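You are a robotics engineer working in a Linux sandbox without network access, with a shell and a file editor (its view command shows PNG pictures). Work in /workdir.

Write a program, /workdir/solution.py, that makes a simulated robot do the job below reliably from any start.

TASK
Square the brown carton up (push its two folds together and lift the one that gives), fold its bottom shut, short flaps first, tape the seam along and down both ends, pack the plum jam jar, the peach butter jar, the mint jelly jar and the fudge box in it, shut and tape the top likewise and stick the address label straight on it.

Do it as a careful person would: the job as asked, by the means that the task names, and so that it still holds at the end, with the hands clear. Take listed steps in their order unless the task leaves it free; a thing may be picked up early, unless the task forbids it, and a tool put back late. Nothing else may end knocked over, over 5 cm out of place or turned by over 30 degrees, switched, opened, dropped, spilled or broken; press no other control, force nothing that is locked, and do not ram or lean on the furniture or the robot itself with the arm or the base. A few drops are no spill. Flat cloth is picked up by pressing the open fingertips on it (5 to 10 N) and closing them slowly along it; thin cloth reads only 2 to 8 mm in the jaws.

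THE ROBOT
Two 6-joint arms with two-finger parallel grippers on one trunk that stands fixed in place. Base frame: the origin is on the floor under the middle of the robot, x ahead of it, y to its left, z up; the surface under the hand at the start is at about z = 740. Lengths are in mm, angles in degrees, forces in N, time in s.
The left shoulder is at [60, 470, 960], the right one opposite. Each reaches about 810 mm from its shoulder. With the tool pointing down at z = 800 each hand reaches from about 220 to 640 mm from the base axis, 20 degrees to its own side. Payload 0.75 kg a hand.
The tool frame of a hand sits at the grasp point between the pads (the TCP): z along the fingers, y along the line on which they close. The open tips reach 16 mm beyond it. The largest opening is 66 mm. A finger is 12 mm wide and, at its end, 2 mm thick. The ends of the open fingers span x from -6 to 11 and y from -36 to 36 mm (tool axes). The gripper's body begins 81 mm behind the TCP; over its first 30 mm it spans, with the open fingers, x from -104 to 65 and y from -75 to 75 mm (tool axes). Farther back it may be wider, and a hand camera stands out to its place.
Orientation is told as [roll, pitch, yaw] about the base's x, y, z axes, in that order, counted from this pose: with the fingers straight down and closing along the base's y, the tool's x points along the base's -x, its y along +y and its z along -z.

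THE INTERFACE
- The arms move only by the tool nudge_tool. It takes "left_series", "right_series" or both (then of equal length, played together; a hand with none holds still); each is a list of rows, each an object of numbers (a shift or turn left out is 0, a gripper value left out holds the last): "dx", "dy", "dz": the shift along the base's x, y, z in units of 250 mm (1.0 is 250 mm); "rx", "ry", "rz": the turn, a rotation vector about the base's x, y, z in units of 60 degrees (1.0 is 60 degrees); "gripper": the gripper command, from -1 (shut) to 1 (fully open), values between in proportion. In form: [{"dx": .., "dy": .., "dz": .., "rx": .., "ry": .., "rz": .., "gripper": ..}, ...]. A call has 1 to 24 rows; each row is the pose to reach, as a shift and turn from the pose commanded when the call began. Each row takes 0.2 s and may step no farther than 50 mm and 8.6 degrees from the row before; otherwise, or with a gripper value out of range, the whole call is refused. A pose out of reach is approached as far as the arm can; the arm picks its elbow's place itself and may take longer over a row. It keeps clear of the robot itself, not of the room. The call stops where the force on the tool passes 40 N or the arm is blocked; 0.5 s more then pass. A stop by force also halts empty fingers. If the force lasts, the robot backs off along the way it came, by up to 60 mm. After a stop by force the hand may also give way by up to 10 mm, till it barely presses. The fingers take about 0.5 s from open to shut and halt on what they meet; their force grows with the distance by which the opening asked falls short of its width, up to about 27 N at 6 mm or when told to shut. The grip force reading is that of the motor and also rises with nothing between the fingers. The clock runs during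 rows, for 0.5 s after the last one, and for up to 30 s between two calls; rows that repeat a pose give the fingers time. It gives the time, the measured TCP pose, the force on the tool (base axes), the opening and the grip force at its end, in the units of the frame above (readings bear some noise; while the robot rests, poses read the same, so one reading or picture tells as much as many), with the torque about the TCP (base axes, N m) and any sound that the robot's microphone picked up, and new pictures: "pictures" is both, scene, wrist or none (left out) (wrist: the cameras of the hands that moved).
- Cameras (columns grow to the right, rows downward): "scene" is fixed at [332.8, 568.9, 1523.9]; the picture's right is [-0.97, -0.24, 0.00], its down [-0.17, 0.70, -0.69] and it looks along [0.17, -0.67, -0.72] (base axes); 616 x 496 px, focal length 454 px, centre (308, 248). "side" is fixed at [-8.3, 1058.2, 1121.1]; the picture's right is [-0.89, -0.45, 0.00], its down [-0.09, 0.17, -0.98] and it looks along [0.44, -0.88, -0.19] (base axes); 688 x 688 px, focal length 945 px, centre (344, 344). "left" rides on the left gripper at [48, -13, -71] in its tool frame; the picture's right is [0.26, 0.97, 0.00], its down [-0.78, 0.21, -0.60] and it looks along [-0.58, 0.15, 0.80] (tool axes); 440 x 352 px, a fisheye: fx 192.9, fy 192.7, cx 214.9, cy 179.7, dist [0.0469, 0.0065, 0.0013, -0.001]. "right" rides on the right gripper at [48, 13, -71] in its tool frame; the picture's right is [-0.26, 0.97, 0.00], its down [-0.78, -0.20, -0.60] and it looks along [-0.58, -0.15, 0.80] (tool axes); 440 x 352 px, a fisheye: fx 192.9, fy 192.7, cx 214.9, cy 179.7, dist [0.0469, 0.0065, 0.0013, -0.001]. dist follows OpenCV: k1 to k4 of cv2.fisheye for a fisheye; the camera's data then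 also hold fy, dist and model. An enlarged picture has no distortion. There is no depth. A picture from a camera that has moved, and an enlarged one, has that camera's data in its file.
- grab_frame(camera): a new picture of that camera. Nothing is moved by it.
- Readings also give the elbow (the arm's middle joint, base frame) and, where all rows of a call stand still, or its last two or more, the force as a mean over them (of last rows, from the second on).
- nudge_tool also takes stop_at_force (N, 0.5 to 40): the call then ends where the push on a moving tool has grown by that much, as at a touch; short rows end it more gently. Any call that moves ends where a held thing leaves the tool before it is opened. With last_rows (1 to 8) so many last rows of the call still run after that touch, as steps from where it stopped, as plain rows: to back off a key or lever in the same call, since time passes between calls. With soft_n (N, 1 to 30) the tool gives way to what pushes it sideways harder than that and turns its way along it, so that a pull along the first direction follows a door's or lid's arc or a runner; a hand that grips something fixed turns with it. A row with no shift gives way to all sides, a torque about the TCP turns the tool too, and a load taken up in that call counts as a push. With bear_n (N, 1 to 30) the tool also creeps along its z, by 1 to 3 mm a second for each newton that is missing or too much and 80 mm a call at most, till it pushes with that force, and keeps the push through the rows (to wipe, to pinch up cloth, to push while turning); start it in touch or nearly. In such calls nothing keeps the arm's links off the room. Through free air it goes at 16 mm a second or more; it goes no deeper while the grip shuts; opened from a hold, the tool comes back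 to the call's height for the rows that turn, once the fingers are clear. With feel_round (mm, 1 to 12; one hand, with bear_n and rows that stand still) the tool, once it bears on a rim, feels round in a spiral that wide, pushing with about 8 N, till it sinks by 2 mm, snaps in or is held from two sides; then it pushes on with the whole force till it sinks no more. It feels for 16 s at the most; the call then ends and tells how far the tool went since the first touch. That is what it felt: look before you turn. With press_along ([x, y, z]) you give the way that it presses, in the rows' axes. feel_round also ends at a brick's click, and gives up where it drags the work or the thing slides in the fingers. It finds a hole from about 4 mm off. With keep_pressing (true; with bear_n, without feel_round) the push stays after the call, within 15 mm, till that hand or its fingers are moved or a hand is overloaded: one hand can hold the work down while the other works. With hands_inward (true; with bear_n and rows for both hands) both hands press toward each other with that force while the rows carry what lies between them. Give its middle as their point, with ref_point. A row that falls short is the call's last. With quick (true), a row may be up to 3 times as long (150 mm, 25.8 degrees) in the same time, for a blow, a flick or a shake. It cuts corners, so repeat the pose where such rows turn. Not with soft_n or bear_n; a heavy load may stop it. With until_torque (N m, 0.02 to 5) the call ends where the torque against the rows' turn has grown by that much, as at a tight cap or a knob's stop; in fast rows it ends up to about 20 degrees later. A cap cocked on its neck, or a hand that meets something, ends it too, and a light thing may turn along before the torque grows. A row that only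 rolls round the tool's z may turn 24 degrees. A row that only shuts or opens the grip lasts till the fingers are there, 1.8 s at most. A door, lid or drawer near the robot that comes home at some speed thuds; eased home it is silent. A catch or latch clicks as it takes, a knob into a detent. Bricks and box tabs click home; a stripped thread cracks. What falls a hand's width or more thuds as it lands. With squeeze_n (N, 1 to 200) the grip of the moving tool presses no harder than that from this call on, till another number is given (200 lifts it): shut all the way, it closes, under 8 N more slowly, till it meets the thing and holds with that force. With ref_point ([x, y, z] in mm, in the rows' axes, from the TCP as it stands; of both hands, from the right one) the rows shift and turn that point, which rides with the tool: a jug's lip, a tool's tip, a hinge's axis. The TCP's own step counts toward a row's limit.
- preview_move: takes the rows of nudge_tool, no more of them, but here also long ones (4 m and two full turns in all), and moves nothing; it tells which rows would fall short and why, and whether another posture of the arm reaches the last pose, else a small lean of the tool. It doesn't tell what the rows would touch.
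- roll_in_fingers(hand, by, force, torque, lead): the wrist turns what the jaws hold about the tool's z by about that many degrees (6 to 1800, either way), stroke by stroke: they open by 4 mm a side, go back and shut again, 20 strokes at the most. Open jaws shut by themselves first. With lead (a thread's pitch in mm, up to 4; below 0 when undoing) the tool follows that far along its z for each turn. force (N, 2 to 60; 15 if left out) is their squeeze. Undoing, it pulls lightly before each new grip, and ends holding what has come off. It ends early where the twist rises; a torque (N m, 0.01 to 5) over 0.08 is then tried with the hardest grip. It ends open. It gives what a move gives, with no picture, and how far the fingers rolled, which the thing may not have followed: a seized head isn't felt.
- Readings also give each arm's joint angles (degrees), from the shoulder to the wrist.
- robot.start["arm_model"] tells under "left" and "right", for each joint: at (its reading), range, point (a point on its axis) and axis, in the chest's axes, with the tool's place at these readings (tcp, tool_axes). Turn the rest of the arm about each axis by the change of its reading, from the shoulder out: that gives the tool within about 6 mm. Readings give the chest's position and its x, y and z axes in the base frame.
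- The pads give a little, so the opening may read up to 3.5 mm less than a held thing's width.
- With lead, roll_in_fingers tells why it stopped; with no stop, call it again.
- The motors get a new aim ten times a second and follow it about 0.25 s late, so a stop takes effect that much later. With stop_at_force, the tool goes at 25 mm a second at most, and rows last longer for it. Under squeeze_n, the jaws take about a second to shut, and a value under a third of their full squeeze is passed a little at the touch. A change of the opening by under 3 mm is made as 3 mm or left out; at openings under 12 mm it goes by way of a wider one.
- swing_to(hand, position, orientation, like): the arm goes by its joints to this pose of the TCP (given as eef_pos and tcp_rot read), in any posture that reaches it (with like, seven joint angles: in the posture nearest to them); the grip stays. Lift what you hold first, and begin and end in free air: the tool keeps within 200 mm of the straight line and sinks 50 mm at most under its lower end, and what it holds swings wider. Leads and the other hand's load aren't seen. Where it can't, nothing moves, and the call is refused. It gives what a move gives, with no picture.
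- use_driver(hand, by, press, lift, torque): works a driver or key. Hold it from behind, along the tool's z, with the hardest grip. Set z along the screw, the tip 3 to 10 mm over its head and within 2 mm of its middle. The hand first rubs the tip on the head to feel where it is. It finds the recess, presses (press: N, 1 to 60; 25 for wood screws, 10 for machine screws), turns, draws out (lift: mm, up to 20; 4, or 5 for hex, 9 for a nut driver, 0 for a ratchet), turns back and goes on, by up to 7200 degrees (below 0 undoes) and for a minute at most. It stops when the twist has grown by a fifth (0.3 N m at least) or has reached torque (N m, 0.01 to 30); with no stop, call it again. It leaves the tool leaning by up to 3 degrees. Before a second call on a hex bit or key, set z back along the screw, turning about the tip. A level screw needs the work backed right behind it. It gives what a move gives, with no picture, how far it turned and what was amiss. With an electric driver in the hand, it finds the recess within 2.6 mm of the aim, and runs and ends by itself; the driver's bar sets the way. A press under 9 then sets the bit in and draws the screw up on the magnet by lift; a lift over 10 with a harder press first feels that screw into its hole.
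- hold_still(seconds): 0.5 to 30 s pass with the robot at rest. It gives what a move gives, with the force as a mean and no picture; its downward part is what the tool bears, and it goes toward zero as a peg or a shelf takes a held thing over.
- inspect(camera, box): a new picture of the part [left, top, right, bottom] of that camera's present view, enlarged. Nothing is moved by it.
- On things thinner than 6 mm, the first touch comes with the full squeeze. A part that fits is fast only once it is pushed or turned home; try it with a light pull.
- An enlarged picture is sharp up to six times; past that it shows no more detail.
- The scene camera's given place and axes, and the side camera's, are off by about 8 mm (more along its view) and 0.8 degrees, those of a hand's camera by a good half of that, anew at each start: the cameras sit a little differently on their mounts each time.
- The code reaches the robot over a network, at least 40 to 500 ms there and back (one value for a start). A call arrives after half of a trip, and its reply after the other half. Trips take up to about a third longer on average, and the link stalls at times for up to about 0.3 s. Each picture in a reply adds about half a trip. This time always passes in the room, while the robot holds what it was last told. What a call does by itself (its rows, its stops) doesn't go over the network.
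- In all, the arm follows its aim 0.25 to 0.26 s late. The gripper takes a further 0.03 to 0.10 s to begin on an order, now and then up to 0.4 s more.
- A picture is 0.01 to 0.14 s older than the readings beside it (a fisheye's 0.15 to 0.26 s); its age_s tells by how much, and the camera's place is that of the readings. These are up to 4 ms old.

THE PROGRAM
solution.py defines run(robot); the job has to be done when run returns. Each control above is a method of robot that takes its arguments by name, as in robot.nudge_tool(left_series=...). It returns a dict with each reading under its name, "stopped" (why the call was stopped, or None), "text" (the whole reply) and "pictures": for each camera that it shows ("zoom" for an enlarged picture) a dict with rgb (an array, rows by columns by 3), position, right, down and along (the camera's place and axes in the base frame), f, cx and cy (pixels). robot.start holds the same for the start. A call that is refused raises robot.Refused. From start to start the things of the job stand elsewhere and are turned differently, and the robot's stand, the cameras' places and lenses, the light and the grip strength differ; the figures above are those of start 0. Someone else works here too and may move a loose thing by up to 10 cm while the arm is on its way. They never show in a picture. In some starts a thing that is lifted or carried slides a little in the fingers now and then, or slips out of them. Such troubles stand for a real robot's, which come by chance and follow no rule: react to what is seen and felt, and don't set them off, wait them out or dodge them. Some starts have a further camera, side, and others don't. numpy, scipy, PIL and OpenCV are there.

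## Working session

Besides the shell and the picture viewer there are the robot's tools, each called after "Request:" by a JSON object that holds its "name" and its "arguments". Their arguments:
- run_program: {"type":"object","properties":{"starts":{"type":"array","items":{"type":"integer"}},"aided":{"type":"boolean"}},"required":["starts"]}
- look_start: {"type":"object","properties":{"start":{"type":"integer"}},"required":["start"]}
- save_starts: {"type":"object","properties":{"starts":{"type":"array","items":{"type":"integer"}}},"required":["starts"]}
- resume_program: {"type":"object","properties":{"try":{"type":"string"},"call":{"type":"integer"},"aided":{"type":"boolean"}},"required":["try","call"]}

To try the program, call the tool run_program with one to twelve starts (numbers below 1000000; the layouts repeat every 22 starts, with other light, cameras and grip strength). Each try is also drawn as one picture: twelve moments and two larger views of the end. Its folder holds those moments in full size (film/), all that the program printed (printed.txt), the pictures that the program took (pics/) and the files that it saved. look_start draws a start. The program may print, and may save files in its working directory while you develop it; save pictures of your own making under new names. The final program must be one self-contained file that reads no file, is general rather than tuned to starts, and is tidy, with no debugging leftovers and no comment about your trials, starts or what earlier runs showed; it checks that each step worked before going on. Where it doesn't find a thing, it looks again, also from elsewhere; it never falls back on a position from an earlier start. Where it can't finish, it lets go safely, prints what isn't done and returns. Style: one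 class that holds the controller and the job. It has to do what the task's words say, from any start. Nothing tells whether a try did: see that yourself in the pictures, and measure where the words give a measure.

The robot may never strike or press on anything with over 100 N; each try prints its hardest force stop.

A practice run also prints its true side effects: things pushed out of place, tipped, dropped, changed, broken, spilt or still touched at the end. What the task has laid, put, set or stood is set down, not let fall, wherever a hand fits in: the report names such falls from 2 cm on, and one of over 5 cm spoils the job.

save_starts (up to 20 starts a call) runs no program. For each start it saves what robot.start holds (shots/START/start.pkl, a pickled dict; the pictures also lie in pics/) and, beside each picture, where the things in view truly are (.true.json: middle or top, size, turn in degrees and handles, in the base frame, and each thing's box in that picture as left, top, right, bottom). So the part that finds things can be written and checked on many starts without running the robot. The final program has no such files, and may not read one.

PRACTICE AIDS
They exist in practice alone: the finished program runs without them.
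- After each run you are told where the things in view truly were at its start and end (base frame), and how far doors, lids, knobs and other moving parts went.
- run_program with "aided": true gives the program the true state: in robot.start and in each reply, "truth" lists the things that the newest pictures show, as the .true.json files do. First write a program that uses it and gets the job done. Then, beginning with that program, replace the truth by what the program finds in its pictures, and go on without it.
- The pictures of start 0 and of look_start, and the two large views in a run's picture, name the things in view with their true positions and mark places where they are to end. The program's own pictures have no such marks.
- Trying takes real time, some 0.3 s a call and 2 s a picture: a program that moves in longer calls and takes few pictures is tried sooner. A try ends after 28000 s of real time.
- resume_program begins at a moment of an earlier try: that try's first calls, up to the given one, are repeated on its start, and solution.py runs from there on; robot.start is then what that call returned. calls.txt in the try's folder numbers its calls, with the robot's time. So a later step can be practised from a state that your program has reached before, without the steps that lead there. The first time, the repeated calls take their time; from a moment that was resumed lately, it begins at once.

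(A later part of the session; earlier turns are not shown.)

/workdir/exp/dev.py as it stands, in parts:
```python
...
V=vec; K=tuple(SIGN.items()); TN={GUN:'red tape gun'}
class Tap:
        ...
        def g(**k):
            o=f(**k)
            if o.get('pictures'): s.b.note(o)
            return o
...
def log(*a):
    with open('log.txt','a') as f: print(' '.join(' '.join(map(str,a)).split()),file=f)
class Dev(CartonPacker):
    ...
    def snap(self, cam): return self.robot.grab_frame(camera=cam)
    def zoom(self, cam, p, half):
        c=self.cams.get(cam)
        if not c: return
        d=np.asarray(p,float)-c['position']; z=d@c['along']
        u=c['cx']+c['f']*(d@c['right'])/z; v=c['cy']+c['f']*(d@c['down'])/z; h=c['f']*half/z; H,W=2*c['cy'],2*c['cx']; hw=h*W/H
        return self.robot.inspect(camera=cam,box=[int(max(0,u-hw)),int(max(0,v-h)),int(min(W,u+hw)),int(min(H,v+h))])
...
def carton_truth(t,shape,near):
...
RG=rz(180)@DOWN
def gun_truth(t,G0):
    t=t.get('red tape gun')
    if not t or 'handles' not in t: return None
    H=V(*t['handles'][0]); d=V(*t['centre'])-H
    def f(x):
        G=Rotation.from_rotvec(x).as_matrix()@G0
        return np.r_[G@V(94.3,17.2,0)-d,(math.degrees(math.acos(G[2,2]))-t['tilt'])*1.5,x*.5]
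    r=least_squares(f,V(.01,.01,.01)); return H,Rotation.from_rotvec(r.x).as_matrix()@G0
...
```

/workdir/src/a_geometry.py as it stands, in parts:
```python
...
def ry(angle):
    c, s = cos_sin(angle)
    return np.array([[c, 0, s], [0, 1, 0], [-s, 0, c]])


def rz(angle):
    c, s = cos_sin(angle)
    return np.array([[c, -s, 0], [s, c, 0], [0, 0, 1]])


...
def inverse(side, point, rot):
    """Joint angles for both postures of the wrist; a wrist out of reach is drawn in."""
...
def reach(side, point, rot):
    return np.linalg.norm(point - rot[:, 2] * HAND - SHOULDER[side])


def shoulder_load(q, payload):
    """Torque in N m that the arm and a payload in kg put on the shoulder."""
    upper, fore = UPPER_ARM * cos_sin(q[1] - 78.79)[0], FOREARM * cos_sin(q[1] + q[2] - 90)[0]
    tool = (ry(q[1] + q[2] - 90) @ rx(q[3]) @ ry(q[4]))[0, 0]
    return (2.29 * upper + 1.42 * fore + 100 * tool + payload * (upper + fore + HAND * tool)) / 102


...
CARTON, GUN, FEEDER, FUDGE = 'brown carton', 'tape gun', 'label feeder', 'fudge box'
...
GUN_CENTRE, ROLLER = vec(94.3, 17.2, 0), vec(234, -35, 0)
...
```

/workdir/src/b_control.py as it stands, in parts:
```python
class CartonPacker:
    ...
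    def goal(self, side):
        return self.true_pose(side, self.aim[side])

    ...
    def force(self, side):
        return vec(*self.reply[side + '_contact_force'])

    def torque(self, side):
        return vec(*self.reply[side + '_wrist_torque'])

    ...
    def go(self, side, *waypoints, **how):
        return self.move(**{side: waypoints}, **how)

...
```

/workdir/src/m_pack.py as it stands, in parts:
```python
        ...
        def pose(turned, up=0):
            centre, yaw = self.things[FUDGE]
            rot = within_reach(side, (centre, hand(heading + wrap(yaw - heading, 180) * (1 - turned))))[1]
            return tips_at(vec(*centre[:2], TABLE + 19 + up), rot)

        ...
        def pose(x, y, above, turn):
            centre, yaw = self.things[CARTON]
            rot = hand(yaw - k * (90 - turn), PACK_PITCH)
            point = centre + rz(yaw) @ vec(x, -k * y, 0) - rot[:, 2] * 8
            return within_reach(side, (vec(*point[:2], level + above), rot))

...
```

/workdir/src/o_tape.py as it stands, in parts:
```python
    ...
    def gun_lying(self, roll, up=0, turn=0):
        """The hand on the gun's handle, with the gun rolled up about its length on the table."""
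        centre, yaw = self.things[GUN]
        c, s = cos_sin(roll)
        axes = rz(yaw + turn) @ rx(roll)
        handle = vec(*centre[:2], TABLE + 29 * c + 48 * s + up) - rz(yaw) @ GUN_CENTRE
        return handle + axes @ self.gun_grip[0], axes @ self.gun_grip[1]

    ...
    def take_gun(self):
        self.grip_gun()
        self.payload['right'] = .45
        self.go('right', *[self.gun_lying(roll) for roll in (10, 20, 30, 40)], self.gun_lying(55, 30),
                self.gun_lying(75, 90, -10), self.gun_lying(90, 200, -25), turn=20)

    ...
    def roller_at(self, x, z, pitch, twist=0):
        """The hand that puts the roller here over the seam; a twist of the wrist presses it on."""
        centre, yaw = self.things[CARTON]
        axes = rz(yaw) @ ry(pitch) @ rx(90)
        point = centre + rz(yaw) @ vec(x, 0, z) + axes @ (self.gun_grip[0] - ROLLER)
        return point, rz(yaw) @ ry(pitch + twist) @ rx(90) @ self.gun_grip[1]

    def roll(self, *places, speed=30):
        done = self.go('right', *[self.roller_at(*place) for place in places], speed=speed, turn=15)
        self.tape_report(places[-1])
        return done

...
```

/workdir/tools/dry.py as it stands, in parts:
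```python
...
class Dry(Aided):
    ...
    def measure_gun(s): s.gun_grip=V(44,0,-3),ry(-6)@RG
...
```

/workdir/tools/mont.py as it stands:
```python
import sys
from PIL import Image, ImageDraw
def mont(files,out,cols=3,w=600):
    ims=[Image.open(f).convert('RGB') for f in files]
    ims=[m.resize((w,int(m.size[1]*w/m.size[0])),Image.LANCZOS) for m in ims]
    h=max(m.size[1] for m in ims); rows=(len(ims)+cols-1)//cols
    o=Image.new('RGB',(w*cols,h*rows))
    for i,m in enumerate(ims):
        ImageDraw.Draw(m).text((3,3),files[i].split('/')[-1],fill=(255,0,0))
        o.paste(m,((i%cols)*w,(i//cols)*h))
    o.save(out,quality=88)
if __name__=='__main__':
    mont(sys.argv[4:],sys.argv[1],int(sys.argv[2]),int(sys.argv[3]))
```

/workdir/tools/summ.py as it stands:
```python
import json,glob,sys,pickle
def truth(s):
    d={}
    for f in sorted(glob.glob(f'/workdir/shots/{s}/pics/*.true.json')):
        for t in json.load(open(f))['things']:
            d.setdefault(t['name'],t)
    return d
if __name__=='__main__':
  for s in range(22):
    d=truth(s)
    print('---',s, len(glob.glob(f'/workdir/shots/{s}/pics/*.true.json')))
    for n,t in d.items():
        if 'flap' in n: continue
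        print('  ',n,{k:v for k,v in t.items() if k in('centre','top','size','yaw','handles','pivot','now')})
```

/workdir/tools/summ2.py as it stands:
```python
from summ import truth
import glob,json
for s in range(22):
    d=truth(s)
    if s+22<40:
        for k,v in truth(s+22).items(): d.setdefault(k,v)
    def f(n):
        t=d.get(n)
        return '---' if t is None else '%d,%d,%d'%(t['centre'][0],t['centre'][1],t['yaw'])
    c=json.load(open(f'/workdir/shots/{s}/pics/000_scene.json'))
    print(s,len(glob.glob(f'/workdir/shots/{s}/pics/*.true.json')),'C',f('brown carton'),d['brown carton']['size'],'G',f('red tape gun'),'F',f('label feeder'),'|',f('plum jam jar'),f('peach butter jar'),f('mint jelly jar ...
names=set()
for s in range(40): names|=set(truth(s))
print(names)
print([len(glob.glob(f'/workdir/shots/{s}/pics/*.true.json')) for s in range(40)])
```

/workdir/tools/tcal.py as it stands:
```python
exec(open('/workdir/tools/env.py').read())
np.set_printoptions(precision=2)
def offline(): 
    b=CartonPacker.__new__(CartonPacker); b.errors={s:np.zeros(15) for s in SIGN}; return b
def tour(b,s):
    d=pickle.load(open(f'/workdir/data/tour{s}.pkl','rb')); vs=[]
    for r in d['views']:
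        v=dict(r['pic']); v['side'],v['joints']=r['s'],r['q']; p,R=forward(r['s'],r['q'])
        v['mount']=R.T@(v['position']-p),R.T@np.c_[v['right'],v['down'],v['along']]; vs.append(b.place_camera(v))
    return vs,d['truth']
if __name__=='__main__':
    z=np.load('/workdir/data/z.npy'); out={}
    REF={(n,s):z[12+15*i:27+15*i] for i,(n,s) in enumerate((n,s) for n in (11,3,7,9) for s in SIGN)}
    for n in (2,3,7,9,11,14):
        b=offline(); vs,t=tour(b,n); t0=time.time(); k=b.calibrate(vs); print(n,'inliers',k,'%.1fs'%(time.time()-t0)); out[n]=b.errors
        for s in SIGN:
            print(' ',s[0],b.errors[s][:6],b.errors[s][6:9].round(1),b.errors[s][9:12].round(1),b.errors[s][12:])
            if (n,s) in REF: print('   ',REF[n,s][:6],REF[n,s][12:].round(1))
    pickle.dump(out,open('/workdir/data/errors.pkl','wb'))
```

```bash
cd /workdir; cat tools/env.py tools/data.py; for s in 0 2; do ./lg 77 $s tape1 130 | head -32; done
```

```text
import glob
exec(''.join(open(f).read() for f in sorted(glob.glob('/workdir/src/[a-y]_*.py')))+'\nST=None\n'+open('/workdir/exp/dev.py').read())
import sys; sys.path.insert(0,'/workdir/tools')
exec(open('/workdir/tools/tcal.py').read().split("if __name__")[0]); from summ import truth as shot_truth
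from PIL import Image
def run_views(run,s):
    d=pickle.load(open('/workdir/runs/%03d_start%d/views.pkl'%(run,s),'rb')); b=offline(); b.errors=d['errors']; return b,[b.place_camera(v) for v in d['views']]
def tours():
    E=pickle.load(open('/workdir/data/errors.pkl','rb'))
    for n in (2,3,14):
        b=offline(); b.errors=E[n]; vs,t=tour(b,n); yield n,b,vs,{**shot_truth(n),**t}
    for f in sorted(glob.glob('/workdir/runs/*/views.pkl')):
        r,s=f.split('/')[3].split('_start'); b,vs=run_views(int(r),int(s)); vs=[v for v in vs if v['by']=='survey'][:26]
        if vs and int(s) not in tours.seen:
            tours.seen.add(int(s)); t=dict(shot_truth(int(s)%22)) if int(s)<22 else {}
            for v in vs: t.update(v['truth'])
            yield int(s),b,vs,t
tours.seen={2,3,14}
def sheet(ims,cols,path='/workdir/view/a.jpg'):
    h,w=ims[0].shape[:2]; M=np.zeros((h*((len(ims)-1)//cols+1),w*cols,3),'u1')
    for i,m in enumerate(ims): M[i//cols*h:][:h,i%cols*w:][:,:w]=m if m.ndim==3 else m[...,None]
    Image.fromarray(M).save(path,quality=88)
== tape1 317
(138, 40, 84) t0.10 e [-1. 3. -11.] F-5
grip [49.1 -1. -7.2] [2.1 -5.4 0.4]
(132, -45, 84) t0.09 e [-1. 3. -10.] F-2
! blocked ['right'] | l e[2 -3 15] F[2 0 11] o0 | r e[1 3 -10] F[-8 -3 -4] o22
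(110, -45, 84, 22) t-0.93 e [11. -2. -30.] F-6
! roll:1202 ['heard: rip']
(110, -8, 84, 22) t-0.83 e [10. -3. -18.] F-7
(116, -8, 84) t0.15 e [-1. 3. -18.] F-5
grip [44.9 -0.8 -8. ] [-1. -9.9 -0.3]
(90, 24, 88) t-0.49 e [6. 0. -15.] F-4
(72, -8, 88) t-0.69 e [6. -7. 16.] F6
(55, -9, 88) t-0.83 e [6. -6. 17.] F5
! roll:1202 ['heard: snap']
(-20, -9, 86) t-0.51 e [9. -2. -14.] F-5
(-75, -9, 84) t-0.66 e [10. -2. -13.] F-5
(-128, -4, 78) t0.14 e [-1. 2. -12.] F-5
(-128, -14, 40) t0.31 e [-2. -0. -10.] F-1
grip [37.3 0.4 -10.1] [0.3 -9.4 0.4]
(-128, -14, 40) t0.30 e [-2. -2. -14.] F-8
(-108, -14, 40, -20) t0.39 e [-2. 1. 6.] F-1
(-108, -50, 40, -20) t0.24 e [-2. 2. 8.] F-0
(-108, -50, 47, -20) t-0.00 e [-2. 1. 7.] F-5
(-108, -50, 54, -20) t0.11 e [-4. 1. 11.] F-3
(-108, -50, 60, -20) t0.10 e [-7. 1. 15.] F-2
(-150, 50, 48) t0.26 e [-2. 0. 4.] F-7
(0, 120, 45) t0.32 e [-1. -0. 5.] F-6
C inverted [303.5 130.5 911. ] -25.0 tilt 90 bbf=49.5 btf=1.9 bw=92.7 fbf=53.2 lbf=89.7 ltf=0 lw=87.3 rbf=90 rw=87.3
== flip 432
! flip to (array([400., -5., 0.]), -10) 5.04783667406673 | l e[0 0 3] F[1 -1 -1] o66 | r e[-1 0 2] F[-1 -1 -1] o66
squeezed C [306. 133.] -25.0 t90 | l e[5 10 -2] F[8 16 -3] o66 | r e[2 -4 -3] F[-8 -22 5] o66
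turned 0.5 C [425. -39.] -64.0 t89 | l e[11 8 -4] F[-1 13 1] o66 | r e[4 -5 1] F[-2 -9 2] o66
== tape1 296
(138, 40, 84) t0.14 e [2. 0. -10.] F-5
grip [50. -3.5 -6.6] [1.5 -6.4 -0.3]
(132, -45, 84) t0.09 e [2. -1. -10.] F-3
! roll:1202 ['heard: rip']
(110, -45, 84, 22) t-1.13 e [12. -7. 3.] F-3
! roll:1202 ['heard: rip']
(110, -8, 84, 22) t-0.93 e [11. -8. 3.] F-8
(116, -8, 84) t0.15 e [-0. -1. 3.] F-6
grip [42.1 -3.6 -7. ] [-1.3 -6.7 -0.8]
(90, 24, 88) t0.09 e [-0. -0. 4.] F-4
! roll:1202 ['heard: rip']
(72, -8, 88) t0.07 e [-1. -3. 21.] F2
(55, -9, 88) t0.08 e [0. -4. 22.] F1
! tape_seam:1220 ['heard: rip']
! roll:1202 ['heard: rip, rip']
(-20, -9, 86) t0.05 e [-1. -3. 21.] F2
! roll:1202 ['heard: rip, rip']
(-75, -9, 84) t0.06 e [1. -3. 20.] F1
! roll:1202 ['heard: rip']
(-128, -4, 78) t0.14 e [1. -1. 6.] F-5
(-128, -14, 40) t0.32 e [3. -1. 4.] F-2
grip [40.2 -2. -1.6] [-0.7 -5.6 -0.1]
(-128, -14, 40) t0.34 e [3. -0. 3.] F-5
! roll:1202 ['heard: rip']
(-108, -14, 40, -20) t1.15 e [-6. -1. 0.] F-2
! roll:1202 ['heard: rip']
(-108, -50, 40, -20) t1.01 e [-10. -1. 1.] F-1
! roll:1202 ['heard: rip']
(-108, -50, 47, -20) t1.04 e [-12. -0. 1.] F-8
! roll:1202 ['heard: snap']
(-108, -50, 54, -20) t0.90 e [-12. -0. 2.] F-8
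```

```bash
cd /workdir; cat > /tmp/l1.py <<'E'
exec(open('/workdir/tools/env.py').read())
b=offline()
P=[(132,-45,84),(110,-45,84,22),(110,-8,84,22),(116,24,86),(72,-8,88),(0,-9,86),(-75,-9,84),(-128,-4,78),(-128,-14,40),(-108,-14,40,-20),(-108,-50,40,-20),(-108,-50,60,-20)]
for z in (911,840):
  for x,y,a in ((400,-5,-8),(400,-5,-17),(400,-5,-28),(400,-60,-10),(400,-60,-20),(400,-60,-30),(400,-110,-10),(400,-110,-20),(400,-110,-30),(375,-60,-20),(400,-160,-20)):
    o=[]
    for piv in (-25,-7,10):
        b.things[CARTON]=V(x,y,z),a; b.gun_grip=V(45,0,-5),ry(piv)@RG
        qs=[inverse('right',*b.roller_at(*p))[1] for p in P]
        o.append('L%.1f r%d b%d(%d) room%d'%(max(shoulder_load(q,.45) for q in qs),max(reach('right',*b.roller_at(*p)) for p in P),min(abs(q[4]) for q in qs),np.argmin([abs(q[4]) for q in qs]),min(map(joint_room,qs))))
    print(z,x,y,a,' | '.join(o))
E
python3 /tmp/l1.py; python3 tools/summ2.py 2>/dev/null | head -24 | cut -c1-200
```

```text
0 4 C 447,60,-79 [200.0, 96.0, 4.0] G 439,-263,6 F 479,301,-54 | 674,227,-86 618,63,-141 595,-428,21 455,-438,-142 [332.8, 568.9, 1523.9] [740.0, 743.0]
1 4 C 465,32,-90 [200.0, 96.0, 4.0] G 489,-313,6 F 441,330,-90 | 465,185,-122 686,249,137 575,-487,116 468,-491,-56 [165.5, 653.2, 1374.9] [740.0, 743.0]
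2 4 C 465,82,-90 [200.0, 96.0, 4.0] G --- F 441,380,-90 | 665,209,-21 664,446,-117 583,-393,-55 712,-365,94 [1204.2, 324.1, 1563.6] [740.0, 743.0]
3 4 C 419,161,-101 [200.0, 96.0, 4.0] G 439,-213,6 F 428,463,-56 | 563,370,15 584,476,-104 501,-444,-145 684,-348,-18 [-72.2, 986.8, 1682.6] [740.0, 743.0]
4 4 C 409,-12,-74 [200.0, 96.0, 4.0] G 439,-363,6 F --- | 569,288,84 689,328,153 727,-484,-175 336,-528,-174 [90.3, 720.1, 1744.0] [740.0, 743.0]
5 4 C 465,182,-90 [200.0, 96.0, 4.0] G 489,-163,6 F 441,480,-90 | 648,325,-102 493,345,-11 650,-309,-155 527,-335,-108 [8.7, 944.8, 1706.4] [740.0, 743.0]
6 4 C 415,132,-90 [200.0, 96.0, 4.0] G 439,-213,6 F 391,430,-90 | 279,447,-25 630,157,79 593,-56,69 501,-423,-166 [-31.9, 1422.6, 1757.2] [740.0, 743.0]
7 4 C 453,36,-100 [200.0, 96.0, 4.0] G 439,-313,6 F 391,330,-90 | 508,362,-164 283,252,31 405,-509,-80 529,-451,39 [996.4, 244.8, 1656.7] [740.0, 743.0]
8 4 C 386,99,-85 [200.0, 96.0, 4.0] G --- F 454,354,-122 | 620,-123,-42 642,270,167 545,-446,100 741,-407,-13 [12.9, -617.6, 1690.2] [740.0, 743.0]
9 4 C 402,13,-82 [200.0, 96.0, 4.0] G --- F 523,301,-65 | 486,439,29 504,176,174 561,-446,-170 661,-170,172 [222.6, -578.9, 1658.4] [740.0, 743.0]
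10 4 C 425,117,-95 [200.0, 96.0, 4.0] G 439,-213,6 F 409,441,-103 | 531,321,68 379,308,-78 706,-194,-50 404,-459,36 [35.5, 1244.1, 2030.1] [740.0, 743.0]
11 4 C 384,72,-79 [200.0, 96.0, 4.0] G --- F 385,280,-85 | 597,365,-34 431,476,-103 459,-510,74 681,-314,71 [-360.8, 430.1, 1966.3] [740.0, 743.0]
12 4 C 443,7,-71 [200.0, 96.0, 4.0] G 489,-363,6 F --- | 650,-94,-150 694,172,-123 748,-460,-147 527,-538,-96 [377.0, 554.2, 1597.8] [740.0, 743.0]
13 4 C 501,161,-92 [200.0, 96.0, 4.0] G 439,-213,6 F 391,430,-90 | 507,366,-42 634,317,-69 664,-345,-157 563,-383,175 [282.3, -519.6, 1620.7] [740.0, 743.0]
14 4 C 386,21,20 [200.0, 96.0, 4.0] G 439,-313,6 F 379,255,-72 | 642,171,-117 588,284,141 664,-423,-89 474,-163,59 [161.4, 1072.6, 1955.6] [740.0, 743.0]
15 4 C 475,-2,-109 [200.0, 96.0, 4.0] G 439,-413,6 F 352,243,-86 | 561,210,69 651,-87,-65 329,-549,-86 643,-213,41 [1123.8, 684.9, 1645.3] [740.0, 743.0]
16 4 C 395,25,-91 [200.0, 96.0, 4.0] G 439,-313,6 F 518,394,-77 | 688,231,-163 439,236,-159 648,-356,7 615,-144,-161 [206.0, 745.7, 1414.7] [740.0, 743.0]
17 4 C 416,-11,-99 [200.0, 96.0, 4.0] G --- F 429,288,-95 | 640,378,106 503,162,83 651,-199,123 685,-422,43 [748.2, -484.6, 1699.3] [740.0, 743.0]
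18 4 C 369,-97,-62 [200.0, 96.0, 4.0] G 439,-413,6 F 476,196,-119 | 616,-104,-114 512,355,9 433,-595,84 649,-278,35 [383.5, 573.5, 1620.6] [740.0, 743.0]
19 4 C 401,107,-75 [200.0, 96.0, 4.0] G 439,-213,6 F --- | 608,142,15 497,286,-42 686,-239,56 423,-390,13 [-44.3, 363.5, 1676.9] [740.0, 743.0]
20 4 C 451,50,-91 [200.0, 96.0, 4.0] G 439,-263,6 F 449,296,-85 | 598,195,-175 598,282,41 662,-90,76 493,-469,102 [1312.7, -261.3, 1812.1] [740.0, 743.0]
21 4 C 415,132,-90 [200.0, 96.0, 4.0] G 439,-213,6 F 391,430,-90 | 630,59,-81 623,299,-121 518,-406,36 658,-238,30 [13.7, 909.4, 1716.7] [740.0, 743.0]
{'address label', 'brown carton inside', 'brown carton right bottom flap', 'brown carton left wall', 'brown carton back wall', 'plum jam jar', 'red tape gun', 'brown carton back top flap', 'brown cart
[4, 4, 4, 4, 4, 4, 4, 4, 4, 4, 4, 4, 4, 4, 4, 4, 4, 4, 4, 4, 4, 4, 4, 4, 4, 4, 4, 4, 4, 4, 4, 4, 4, 4, 4, 4, 4, 4, 4, 4]Traceback (most recent call last):
  File "/tmp/l1.py", line 2, in <module>
    b=offline()
      ^^^^^^^
NameError: name 'offline' is not defined
```

```bash
cd /workdir; sed -i 's#tools/env.py#tools/env.py'"'"').read()); exec(open('"'"'/workdir/tools/data.py#' /tmp/l1.py; head -2 /tmp/l1.py; cat tools/env.py | wc -l;  python3 /tmp/l1.py
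```

```text
exec(open('/workdir/tools/env.py').read()); exec(open('/workdir/tools/data.py').read())
b=offline()
2Traceback (most recent call last):
  File "/tmp/l1.py", line 8, in <module>
    b.things[CARTON]=V(x,y,z),a; b.gun_grip=V(45,0,-5),ry(piv)@RG
    ^^^^^^^^
AttributeError: 'CartonPacker' object has no attribute 'things'. Did you mean: 'tints'?
```

```bash
cd /workdir; sed -i 's#^b=offline()#b=offline(); b.things={}#' /tmp/l1.py;  python3 /tmp/l1.py
```

```text
911 400 -5 -8 L12.7 r579 b16(7) room30 | L12.7 r549 b28(7) room31 | L12.9 r535 b52(9) room26
911 400 -5 -17 L12.0 r548 b10(7) room-2 | L12.0 r514 b20(7) room39 | L12.2 r499 b46(9) room33
911 400 -5 -28 L11.2 r513 b11(6) room-2 | L11.1 r475 b18(6) room44 | L11.4 r458 b42(9) room41
911 400 -60 -10 L11.8 r548 b17(7) room38 | L11.8 r518 b30(7) room38 | L12.0 r503 b55(9) room32
911 400 -60 -20 L11.0 r515 b8(7) room-1 | L11.0 r480 b21(7) room46 | L11.3 r464 b49(9) room39
911 400 -60 -30 L10.2 r483 b8(6) room-1 | L10.2 r444 b21(6) room51 | L10.5 r425 b46(9) room45
911 400 -110 -10 L11.2 r531 b21(11) room36 | L11.2 r501 b35(7) room31 | L11.4 r486 b58(9) room32
911 400 -110 -20 L10.4 r497 b8(7) room17 | L10.4 r463 b24(7) room40 | L10.7 r446 b52(9) room36
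911 400 -110 -30 L9.6 r465 b9(6) room28 | L9.6 r426 b22(7) room49 | L9.9 r407 b50(7) room40
911 375 -60 -20 L10.5 r495 b9(7) room9 | L10.5 r459 b21(7) room49 | L10.7 r442 b49(9) room41
911 400 -160 -20 L9.9 r485 b12(7) room38 | L9.9 r452 b27(7) room30 | L10.2 r434 b55(9) room29
840 400 -5 -8 L12.8 r554 b13(7) room27 | L12.8 r528 b38(7) room26 | L13.0 r527 b61(2) room19
840 400 -5 -17 L12.2 r520 b2(7) room35 | L12.2 r493 b32(7) room33 | L12.4 r489 b57(3) room25
840 400 -5 -28 L11.4 r482 b1(6) room32 | L11.4 r451 b31(6) room35 | L11.6 r444 b53(9) room32
840 400 -60 -10 L11.9 r522 b15(7) room35 | L12.0 r496 b41(7) room32 | L12.2 r495 b66(2) room25
840 400 -60 -20 L11.2 r484 b5(7) room42 | L11.2 r456 b35(7) room39 | L11.5 r452 b62(3) room31
840 400 -60 -30 L10.4 r450 b4(6) room38 | L10.5 r418 b34(7) room40 | L10.8 r410 b58(9) room36
840 400 -110 -10 L11.3 r504 b20(7) room33 | L11.4 r479 b45(7) room29 | L11.7 r477 b72(2) room23
840 400 -110 -20 L10.6 r466 b7(7) room43 | L10.7 r439 b38(7) room38 | L11.0 r435 b68(3) room28
840 400 -110 -30 L9.8 r431 b8(6) room41 | L9.9 r400 b36(7) room41 | L10.3 r393 b64(9) room33
840 375 -60 -20 L10.7 r464 b6(7) room44 | L10.7 r435 b35(7) room42 | L11.0 r429 b63(3) room34
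840 400 -160 -20 L10.1 r453 b10(7) room33 | L10.2 r427 b41(7) room28 | L10.5 r423 b72(7) room22
```

```bash
cd /workdir; ./lg 77 5 bottom 150 | head -30; ./lg 77 9 tape1 130 | head -12; cat tools/dry.py | head -40; ./pv 77 1 10 2>&1 | head -2; cat pv
```

```text
== bottom 235
pinched C [393. 18.] -86.0 t90 | l e[3 -2 0] F[-2 1 0] o2 | r e[0 0 0] F[0 1 0] o66
turned C [396. 19.] -10.0 t90 | l e[1 0 -1] F[0 5 4] o2 | r e[0 0 0] F[0 0 0] o66
C standing [395.9 19.4 911. ] -10.0 tilt 90 bbf=-0.1 btf=-0.1 bw=92.7 fbf=0.7 lbf=90.8 ltf=-0 lw=87.3 rbf=89.3 rw=87.3
right C [397. 24.] -9.0 t90 | l e[1 1 0] F[0 5 4] o2 | r e[4 2 10] F[-2 -3 10] o0
rolled C [398. 25.] -9.0 t90 | l e[1 1 -1] F[1 0 0] o2 | r e[3 3 10] F[-2 -3 11] o0
hold C [398. 24.] -9.0 t90 | l e[2 -4 18] F[1 -1 13] o0 | r e[1 4 1] F[2 4 0] o50
C inverted [397.7 23.6 911. ] -9.0 tilt 90 bbf=84.9 bw=92.2 fbf=90.4 ftf=0.8 lbf=90.8 ltf=-0 lw=87.8 rbf=90.4 rw=87.8
== tape1 285
(138, 40, 84) t0.14 e [2. 0. -8.] F-6
grip [45.5 4.2 -2.6] [4. -3.4 -0.1]
(132, -45, 84) t-0.68 e [10. -6. -3.] F-2
(110, -45, 84, 22) t-1.23 e [0. -0. -0.] F-6
(110, -8, 84, 22) t-1.02 e [-1. 1. -7.] F-8
(116, -8, 84) t-0.05 e [-8. 4. -3.] F-5
grip [36. 4.3 -4.8] [0. -7.5 -2.1]
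(90, 24, 88) t0.07 e [-12. 6. -5.] F-3
(72, -8, 88) t0.22 e [-13. 3. 19.] F4
(55, -9, 88) t0.18 e [-13. 2. 20.] F4
(-20, -9, 86) t0.19 e [-11. 2. 19.] F4
(-75, -9, 84) t0.18 e [-11. 0. 18.] F3
(-128, -4, 78) t-0.10 e [-10. -0. -1.] F-4
(-128, -14, 40) t0.35 e [-7. -2. -3.] F-2
grip [40.9 3.5 -6.3] [0.1 -9.1 0. ]
(-128, -14, 40) t0.27 e [-8. -3. -3.] F-4
(-108, -14, 40, -20) t0.41 e [1. 1. 0.] F-2
(-108, -50, 40, -20) t0.04 e [-1. 1. 6.] F0
(-108, -50, 47, -20) t-0.14 e [-3. 1. 7.] F-5
(-108, -50, 54, -20) t-0.31 e [-4. 1. 12.] F-3
(-108, -50, 60, -20) t-0.28 e [-7. 1. 19.] F0
== tape1 298
(138, 40, 84) t0.12 e [1. 0. -10.] F-5
grip [48.6 -3.9 -8.9] [-0.6 -24.3 -0.1]
(132, -45, 84) t0.17 e [-0. -2. -9.] F-5
! roll:1202 ['heard: rip']
(110, -45, 84, 22) t-0.99 e [10. -5. 1.] F-5
(110, -8, 84, 22) t-0.73 e [10. -4. -1.] F-5
(116, -8, 84) t0.20 e [1. 3. -5.] F-3
grip [40.6 -1.8 -11.5] [2. -26. -1.]
(90, 24, 88) t0.09 e [-1. 4. -2.] F1
! roll:1202 ['heard: snap, rip']
(72, -8, 88) t0.14 e [-0. -1. 22.] F6
# kinematic dry run of the whole job on a layout: ideal robot, ideal world
import sys,os; sys.path.insert(0,'/workdir/tools')
exec(open('/workdir/tools/env.py').read()); from summ import truth
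os.chdir('/tmp')
class Dry(Aided):
    def __init__(s,n):
        s.truth={}; s.fresh={}; s.saved=[]; s.cams={}
        for m in range(n%22,40,22): s.truth.update(truth(m))
        s.truth.setdefault('red tape gun',dict(centre=[439,s.truth[CARTON]['centre'][1]-345,769],yaw=6))
        if FEEDER not in s.truth: s.truth[FEEDER]=dict(centre=[420,s.truth[CARTON]['centre'][1]+298,777],yaw=-90)
        f=s.truth[FEEDER]; s.truth[LABEL]=dict(centre=V(*f['centre'][:2],815)+rz(f['yaw']+90)@V(-26,0,0),yaw=f['yaw'])
        s.reply={'stopped':None,'text':'','time':0}
        for a in SIGN: s.reply.update({a+'_joint angles':np.insert(TOUR[-1],2,0),a+'_opening':50,a+'_contact_force':[0]*3,a+'_wrist_torque':[0]*3})
        r=s.reply; CartonPacker.__init__(s,type('R',(),dict(start=r))()); s.notes=[]; s.nflat=0
    def where(s): return [f.name for f in traceback.extract_stack() if f.name not in('go','move','both','shift','grip','swing','swing_joints','where','check','roll','settle','lower')][-1]
    def check(s,a,q,extra=''):
        w=[]
        if joint_room(q)<2: w.append('limit%d'%np.argmin(np.minimum(q-JOINT_LOW,JOINT_HIGH-q)))
        if abs(q[4])<8: w.append('singular')
        if shoulder_load(q,s.payload[a])>13: w.append('load')
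        p,R=forward(a,q); wr=p-R[:,2]*HAND
        if np.linalg.norm(wr-SHOULDER[a])>602: w.append('far')
        o=hand_outline(a,(p,R),30)
        if ((o[:,0]<190)&(o[:,2]<845)).any(): w.append('platform')
        if np.linalg.norm((wr-SHOULDER[a])[:2])<150 and s.where()!='survey': w.append('base')
        for n in (GUN,FEEDER)+ITEMS:
            if n in s.things and not (n==GUN and (s.payload[a]>.3 or 'gun' in s.where())) and not (n in ITEMS and s.where() in('pick','put_in','set_aside','let_go','come_to','turn_box','rise')) and not (n==FEEDER and s.where()=='take_label'):
                c=s.clearance(o,[m for m in s.things if m!=n])
                if c<0: w.append('hit '+n[:5]+' L%d'%[f.lineno for f in traceback.extract_stack() if f.name==s.where()][-1])
        for x in w:
            x='%s/%s:%s'%(s.where(),a[0],x)
            if x not in s.notes: s.notes.append(x)
    def setq(s,a,q): s.aim[a]=q; s.reply[a+'_joint angles']=np.insert(q,2,0)
    def move(s,speed=150.,turn=35.,hold=0,options=None,**paths):
        rows=CartonPacker.plan_rows(s,paths,max(speed,100),35)
        for r in rows:
            for a in paths: s.check(a,r[a][0]); s.setq(a,r[a][0])
        return True
    def swing_joints(s,a,q): s.check(a,q); s.setq(a,q); return True
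    def look(s,a): pass
Traceback (most recent call last):
  File "/workdir/tools/mont.py", line 13, in <module>
#!/bin/bash
# usage: ./pv run cols width [first last]: montage of the run's pictures to view/a.jpg
d=$(ls -d runs/$(printf %03d $1)*); f=$(ls $d/pics/*.png | grep -v /000_ | sed -n "${4:-1},${5:-99}p")
python3 tools/mont.py view/a.jpg $2 $3 $f
```

```bash
cd /workdir; cat tools/sub.py; cat > exp/e40.py <<'E'
class T(Aided):
    def tape_report(b,l):
        W=rz(b.things[CARTON][1]); t={}
        b.zoom('scene',V(*b.things[CARTON][0][:2],900),230); t=b.fresh; x=''
        if CARTON in t: c,a=carton_truth(t,b.shape,b.things[CARTON][1]); x='C%s %g t%g'%(c[:2].round(),a,t[CARTON]['tilt'])
        p,R=b.pose('right'); g=gun_truth(t,R@b.gun_grip[1].T)
        if g and CARTON in t: x+=' roller%s'%np.round(rz(-a)@(g[0]+g[1]@ROLLER-c))
        log(l,'t%.2f'%(b.torque('right')@W[:,1]),'e',np.round(W.T@(b.pose('right')[0]-b.goal('right')[0])),'F%.0f'%b.force('right')[2],x)
def run(robot):
    b=T(robot); b.step='tape1'
    b.take_gun(); b.tape_report('took'); b.snap('left')
    b.go('right', b.gun_lying(90, b.things[CARTON][0][2] - 610, -25)); b.tape_report('up')
    b.roll((150, 90, 45),speed=120); b.roll((138, 40, 84), speed=120); b.snap('left'); b.snap('right')
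    b.measure_gun()
    b.roll((132, -45, 84), speed=60); b.snap('left')
E
./mk exp/e40.py x x 77 5 bottom
```

```text
def sub(f,a,b):
    s=open('/workdir/'+(f if '/' in f else 'src/'+f)).read(); assert a in s,(f,a); open('/workdir/'+(f if '/' in f else 'src/'+f),'w').write(s.replace(a,b))
def cut(f,a,b,new):
    p='/workdir/'+(f if '/' in f else 'src/'+f); s=open(p).read(); i=s.index(a); j=s.index(b,i) if b else len(s); open(p,'w').write(s[:i]+new+s[j:])resume /workdir/runs/077_start5 211
```

Request:
{"name": "resume_program", "arguments": {"try": "077_start5", "call": 211, "aided": true}}

```text
start 5: the program ran to its end; ended at 313 s after 22 calls; force stops 0; side effects: parcel front bottom is still touched; parcel gun is still touched; parcel back bottom is still touched; parcel gun does not stay where it was left; picture: runs/078_start5/film.png
truly, at the start (base frame, mm): brown carton middle [465.0, 182.0, 742.0], turned -90.0 degrees; plum jam jar middle [648.0, 325.0, 773.0], turned -102.0 degrees; brown carton inside top [423.0, 182.0, 816.0], turned -90.0 degrees; peach butter jar middle [493.0, 345.0, 773.0], turned -11.0 degrees; mint jelly jar middle [650.0, -309.0, 773.0], turned -155.0 degrees; fudge box middle [527.0, -335.0, 760.0], turned -108.0 degrees; address label middle [415.0, 480.0, 815.0], turned -90.0 degrees; brown carton right bottom flap middle [384.0, 10.0, 744.0], turned to -0.0 degrees (shut 90.0, open 0.0); brown carton back bottom flap middle [380.0, 38.0, 751.0], turned to 0.0 degrees (shut 90.0, open 0.0); label feeder middle [441.0, 480.0, 777.0], turned -90.0 degrees; red tape gun middle [489.0, -163.0, 769.0], turned 6.0 degrees; brown carton back wall middle [465.0, 38.0, 751.0], turned to 178.0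 degrees (shut 90.0, open 0.0); brown carton left wall middle [465.0, 210.0, 748.0], turned to 2.0 degrees (shut 90.0, open 0.0); brown carton left bottom flap middle [384.0, 210.0, 748.0], turned to 0.0 degrees (shut 90.0, open 0.0); brown carton left top flap middle [546.0, 210.0, 748.0], turned to 0.0 degrees (shut 90.0, open 0.0); brown carton back top flap middle [550.0, 38.0, 751.0], turned to 0.0 degrees (shut 90.0, open 0.0)
truly, at the end (base frame, mm): brown carton middle [386.0, -49.0, 861.0], turned -9.0 degrees; plum jam jar middle [648.0, 325.0, 773.0], turned -102.0 degrees; brown carton inside top [397.0, 24.0, 904.0], turned -9.0 degrees; peach butter jar middle [594.0, 448.0, 773.0], turned 30.0 degrees; mint jelly jar middle [650.0, -309.0, 773.0], turned -155.0 degrees; fudge box middle [527.0, -335.0, 760.0], turned -108.0 degrees; address label middle [415.0, 480.0, 815.0], turned -90.0 degrees; brown carton front bottom flap middle [391.0, -13.0, 909.0], turned to 90.4 degrees (shut 90.0, open 0.0); brown carton left bottom flap middle [335.0, 32.0, 905.0], turned to 90.8 degrees (shut 90.0, open 0.0); brown carton back bottom flap middle [408.0, 60.0, 913.0], turned to 84.9 degrees (shut 90.0, open 0.0); red tape gun middle [563.0, -4.0, 998.0], turned -22.0 degrees; brown carton left wall middle [299.0, 39.0, 861.0], turned to 87.8 degrees (shut 90.0, open 0.0); brown carton right bottom flap middle [464.0, 15.0, 905.0], turned to 90.4 degrees (shut 90.0, open 0.0); brown carton back wall middle [414.0, 97.0, 861.0], turned to 92.2 degrees (shut 90.0, open 0.0); brown carton left top flap middle [299.0, 39.0, 780.0], turned to -0.0 degrees (shut 90.0, open 0.0); brown carton back top flap middle [414.0, 96.0, 776.0], turned to 1.7 degrees (shut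 90.0, open 0.0)
truly, parts that move: brown carton right bottom flap turns from 90 (shut) to 0 (open) degrees: -0 at the start, -0.9 to 166 on the way, 90.4 at the end; brown carton back bottom flap turns from 90 (shut) to 0 (open) degrees: 0 at the start, -0.2 to 84.9 on the way, 84.9 at the end; brown carton back wall turns from 90 (shut) to 0 (open) degrees: 178 at the start, 45 to 178 on the way, 92.2 at the end; brown carton left wall turns from 90 (shut) to 0 (open) degrees: 2 at the start, 2 to 135 on the way, 87.8 at the end; brown carton left bottom flap turns from 90 (shut) to 0 (open) degrees: 0 at the start, -0.6 to 165.1 on the way, 90.8 at the end; brown carton left top flap turns from 90 (shut) to 0 (open) degrees: 0 at the start, 0 to 0 on the way, -0 at the end; brown carton back top flap turns from 90 (shut) to 0 (open) degrees: 0 at the start, -0.9 to 2.6 on the way, 1.7 at the end; brown carton front bottom flap turns from 90 (shut) to 0 (open) degrees: 0 at the start, 0 to 90.4 on the way, 90.4 at the end
```

```bash
cd /workdir; cat runs/078_start5/log.txt; ls runs/078_start5/pics/*.png; python3 tools/mont.py view/a.jpg 3 520 $(ls runs/078_start5/pics/*.png | tail -7 | head -7 | grep -v xxx | sed -n '2,7p')
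```

```text
took t0.32 e [ 3. -0. -11.] F-6 C[398. 25.] -9 t90 roller[ 266. -251. 25.]
up t0.29 e [ 1. -0. -11.] F-7 C[398. 25.] -9 t90 roller[ 264. -251. 125.]
(150, 90, 45) t0.27 e [ 2. -0. -13.] F-6 C[398. 25.] -9 t90 roller[150. -0. 70.]
(138, 40, 84) t0.11 e [ 3. 0. -13.] F-5 C[398. 25.] -9 t90 roller[136. -2. 20.]
grip [44.9 3.2 -4.5] [ 1.5 -2.7 -0.4]
(132, -45, 84) t0.10 e [ 4. -0. -10.] F-2 C[398. 25.] -9 t90 roller[129. -5. -56.]
runs/078_start5/pics/254_zoom.png
runs/078_start5/pics/255_left.png
runs/078_start5/pics/257_zoom.png
runs/078_start5/pics/259_zoom.png
runs/078_start5/pics/262_zoom.png
runs/078_start5/pics/263_left.png
runs/078_start5/pics/264_right.png
runs/078_start5/pics/266_right.png
runs/078_start5/pics/268_zoom.png
runs/078_start5/pics/269_left.png
```

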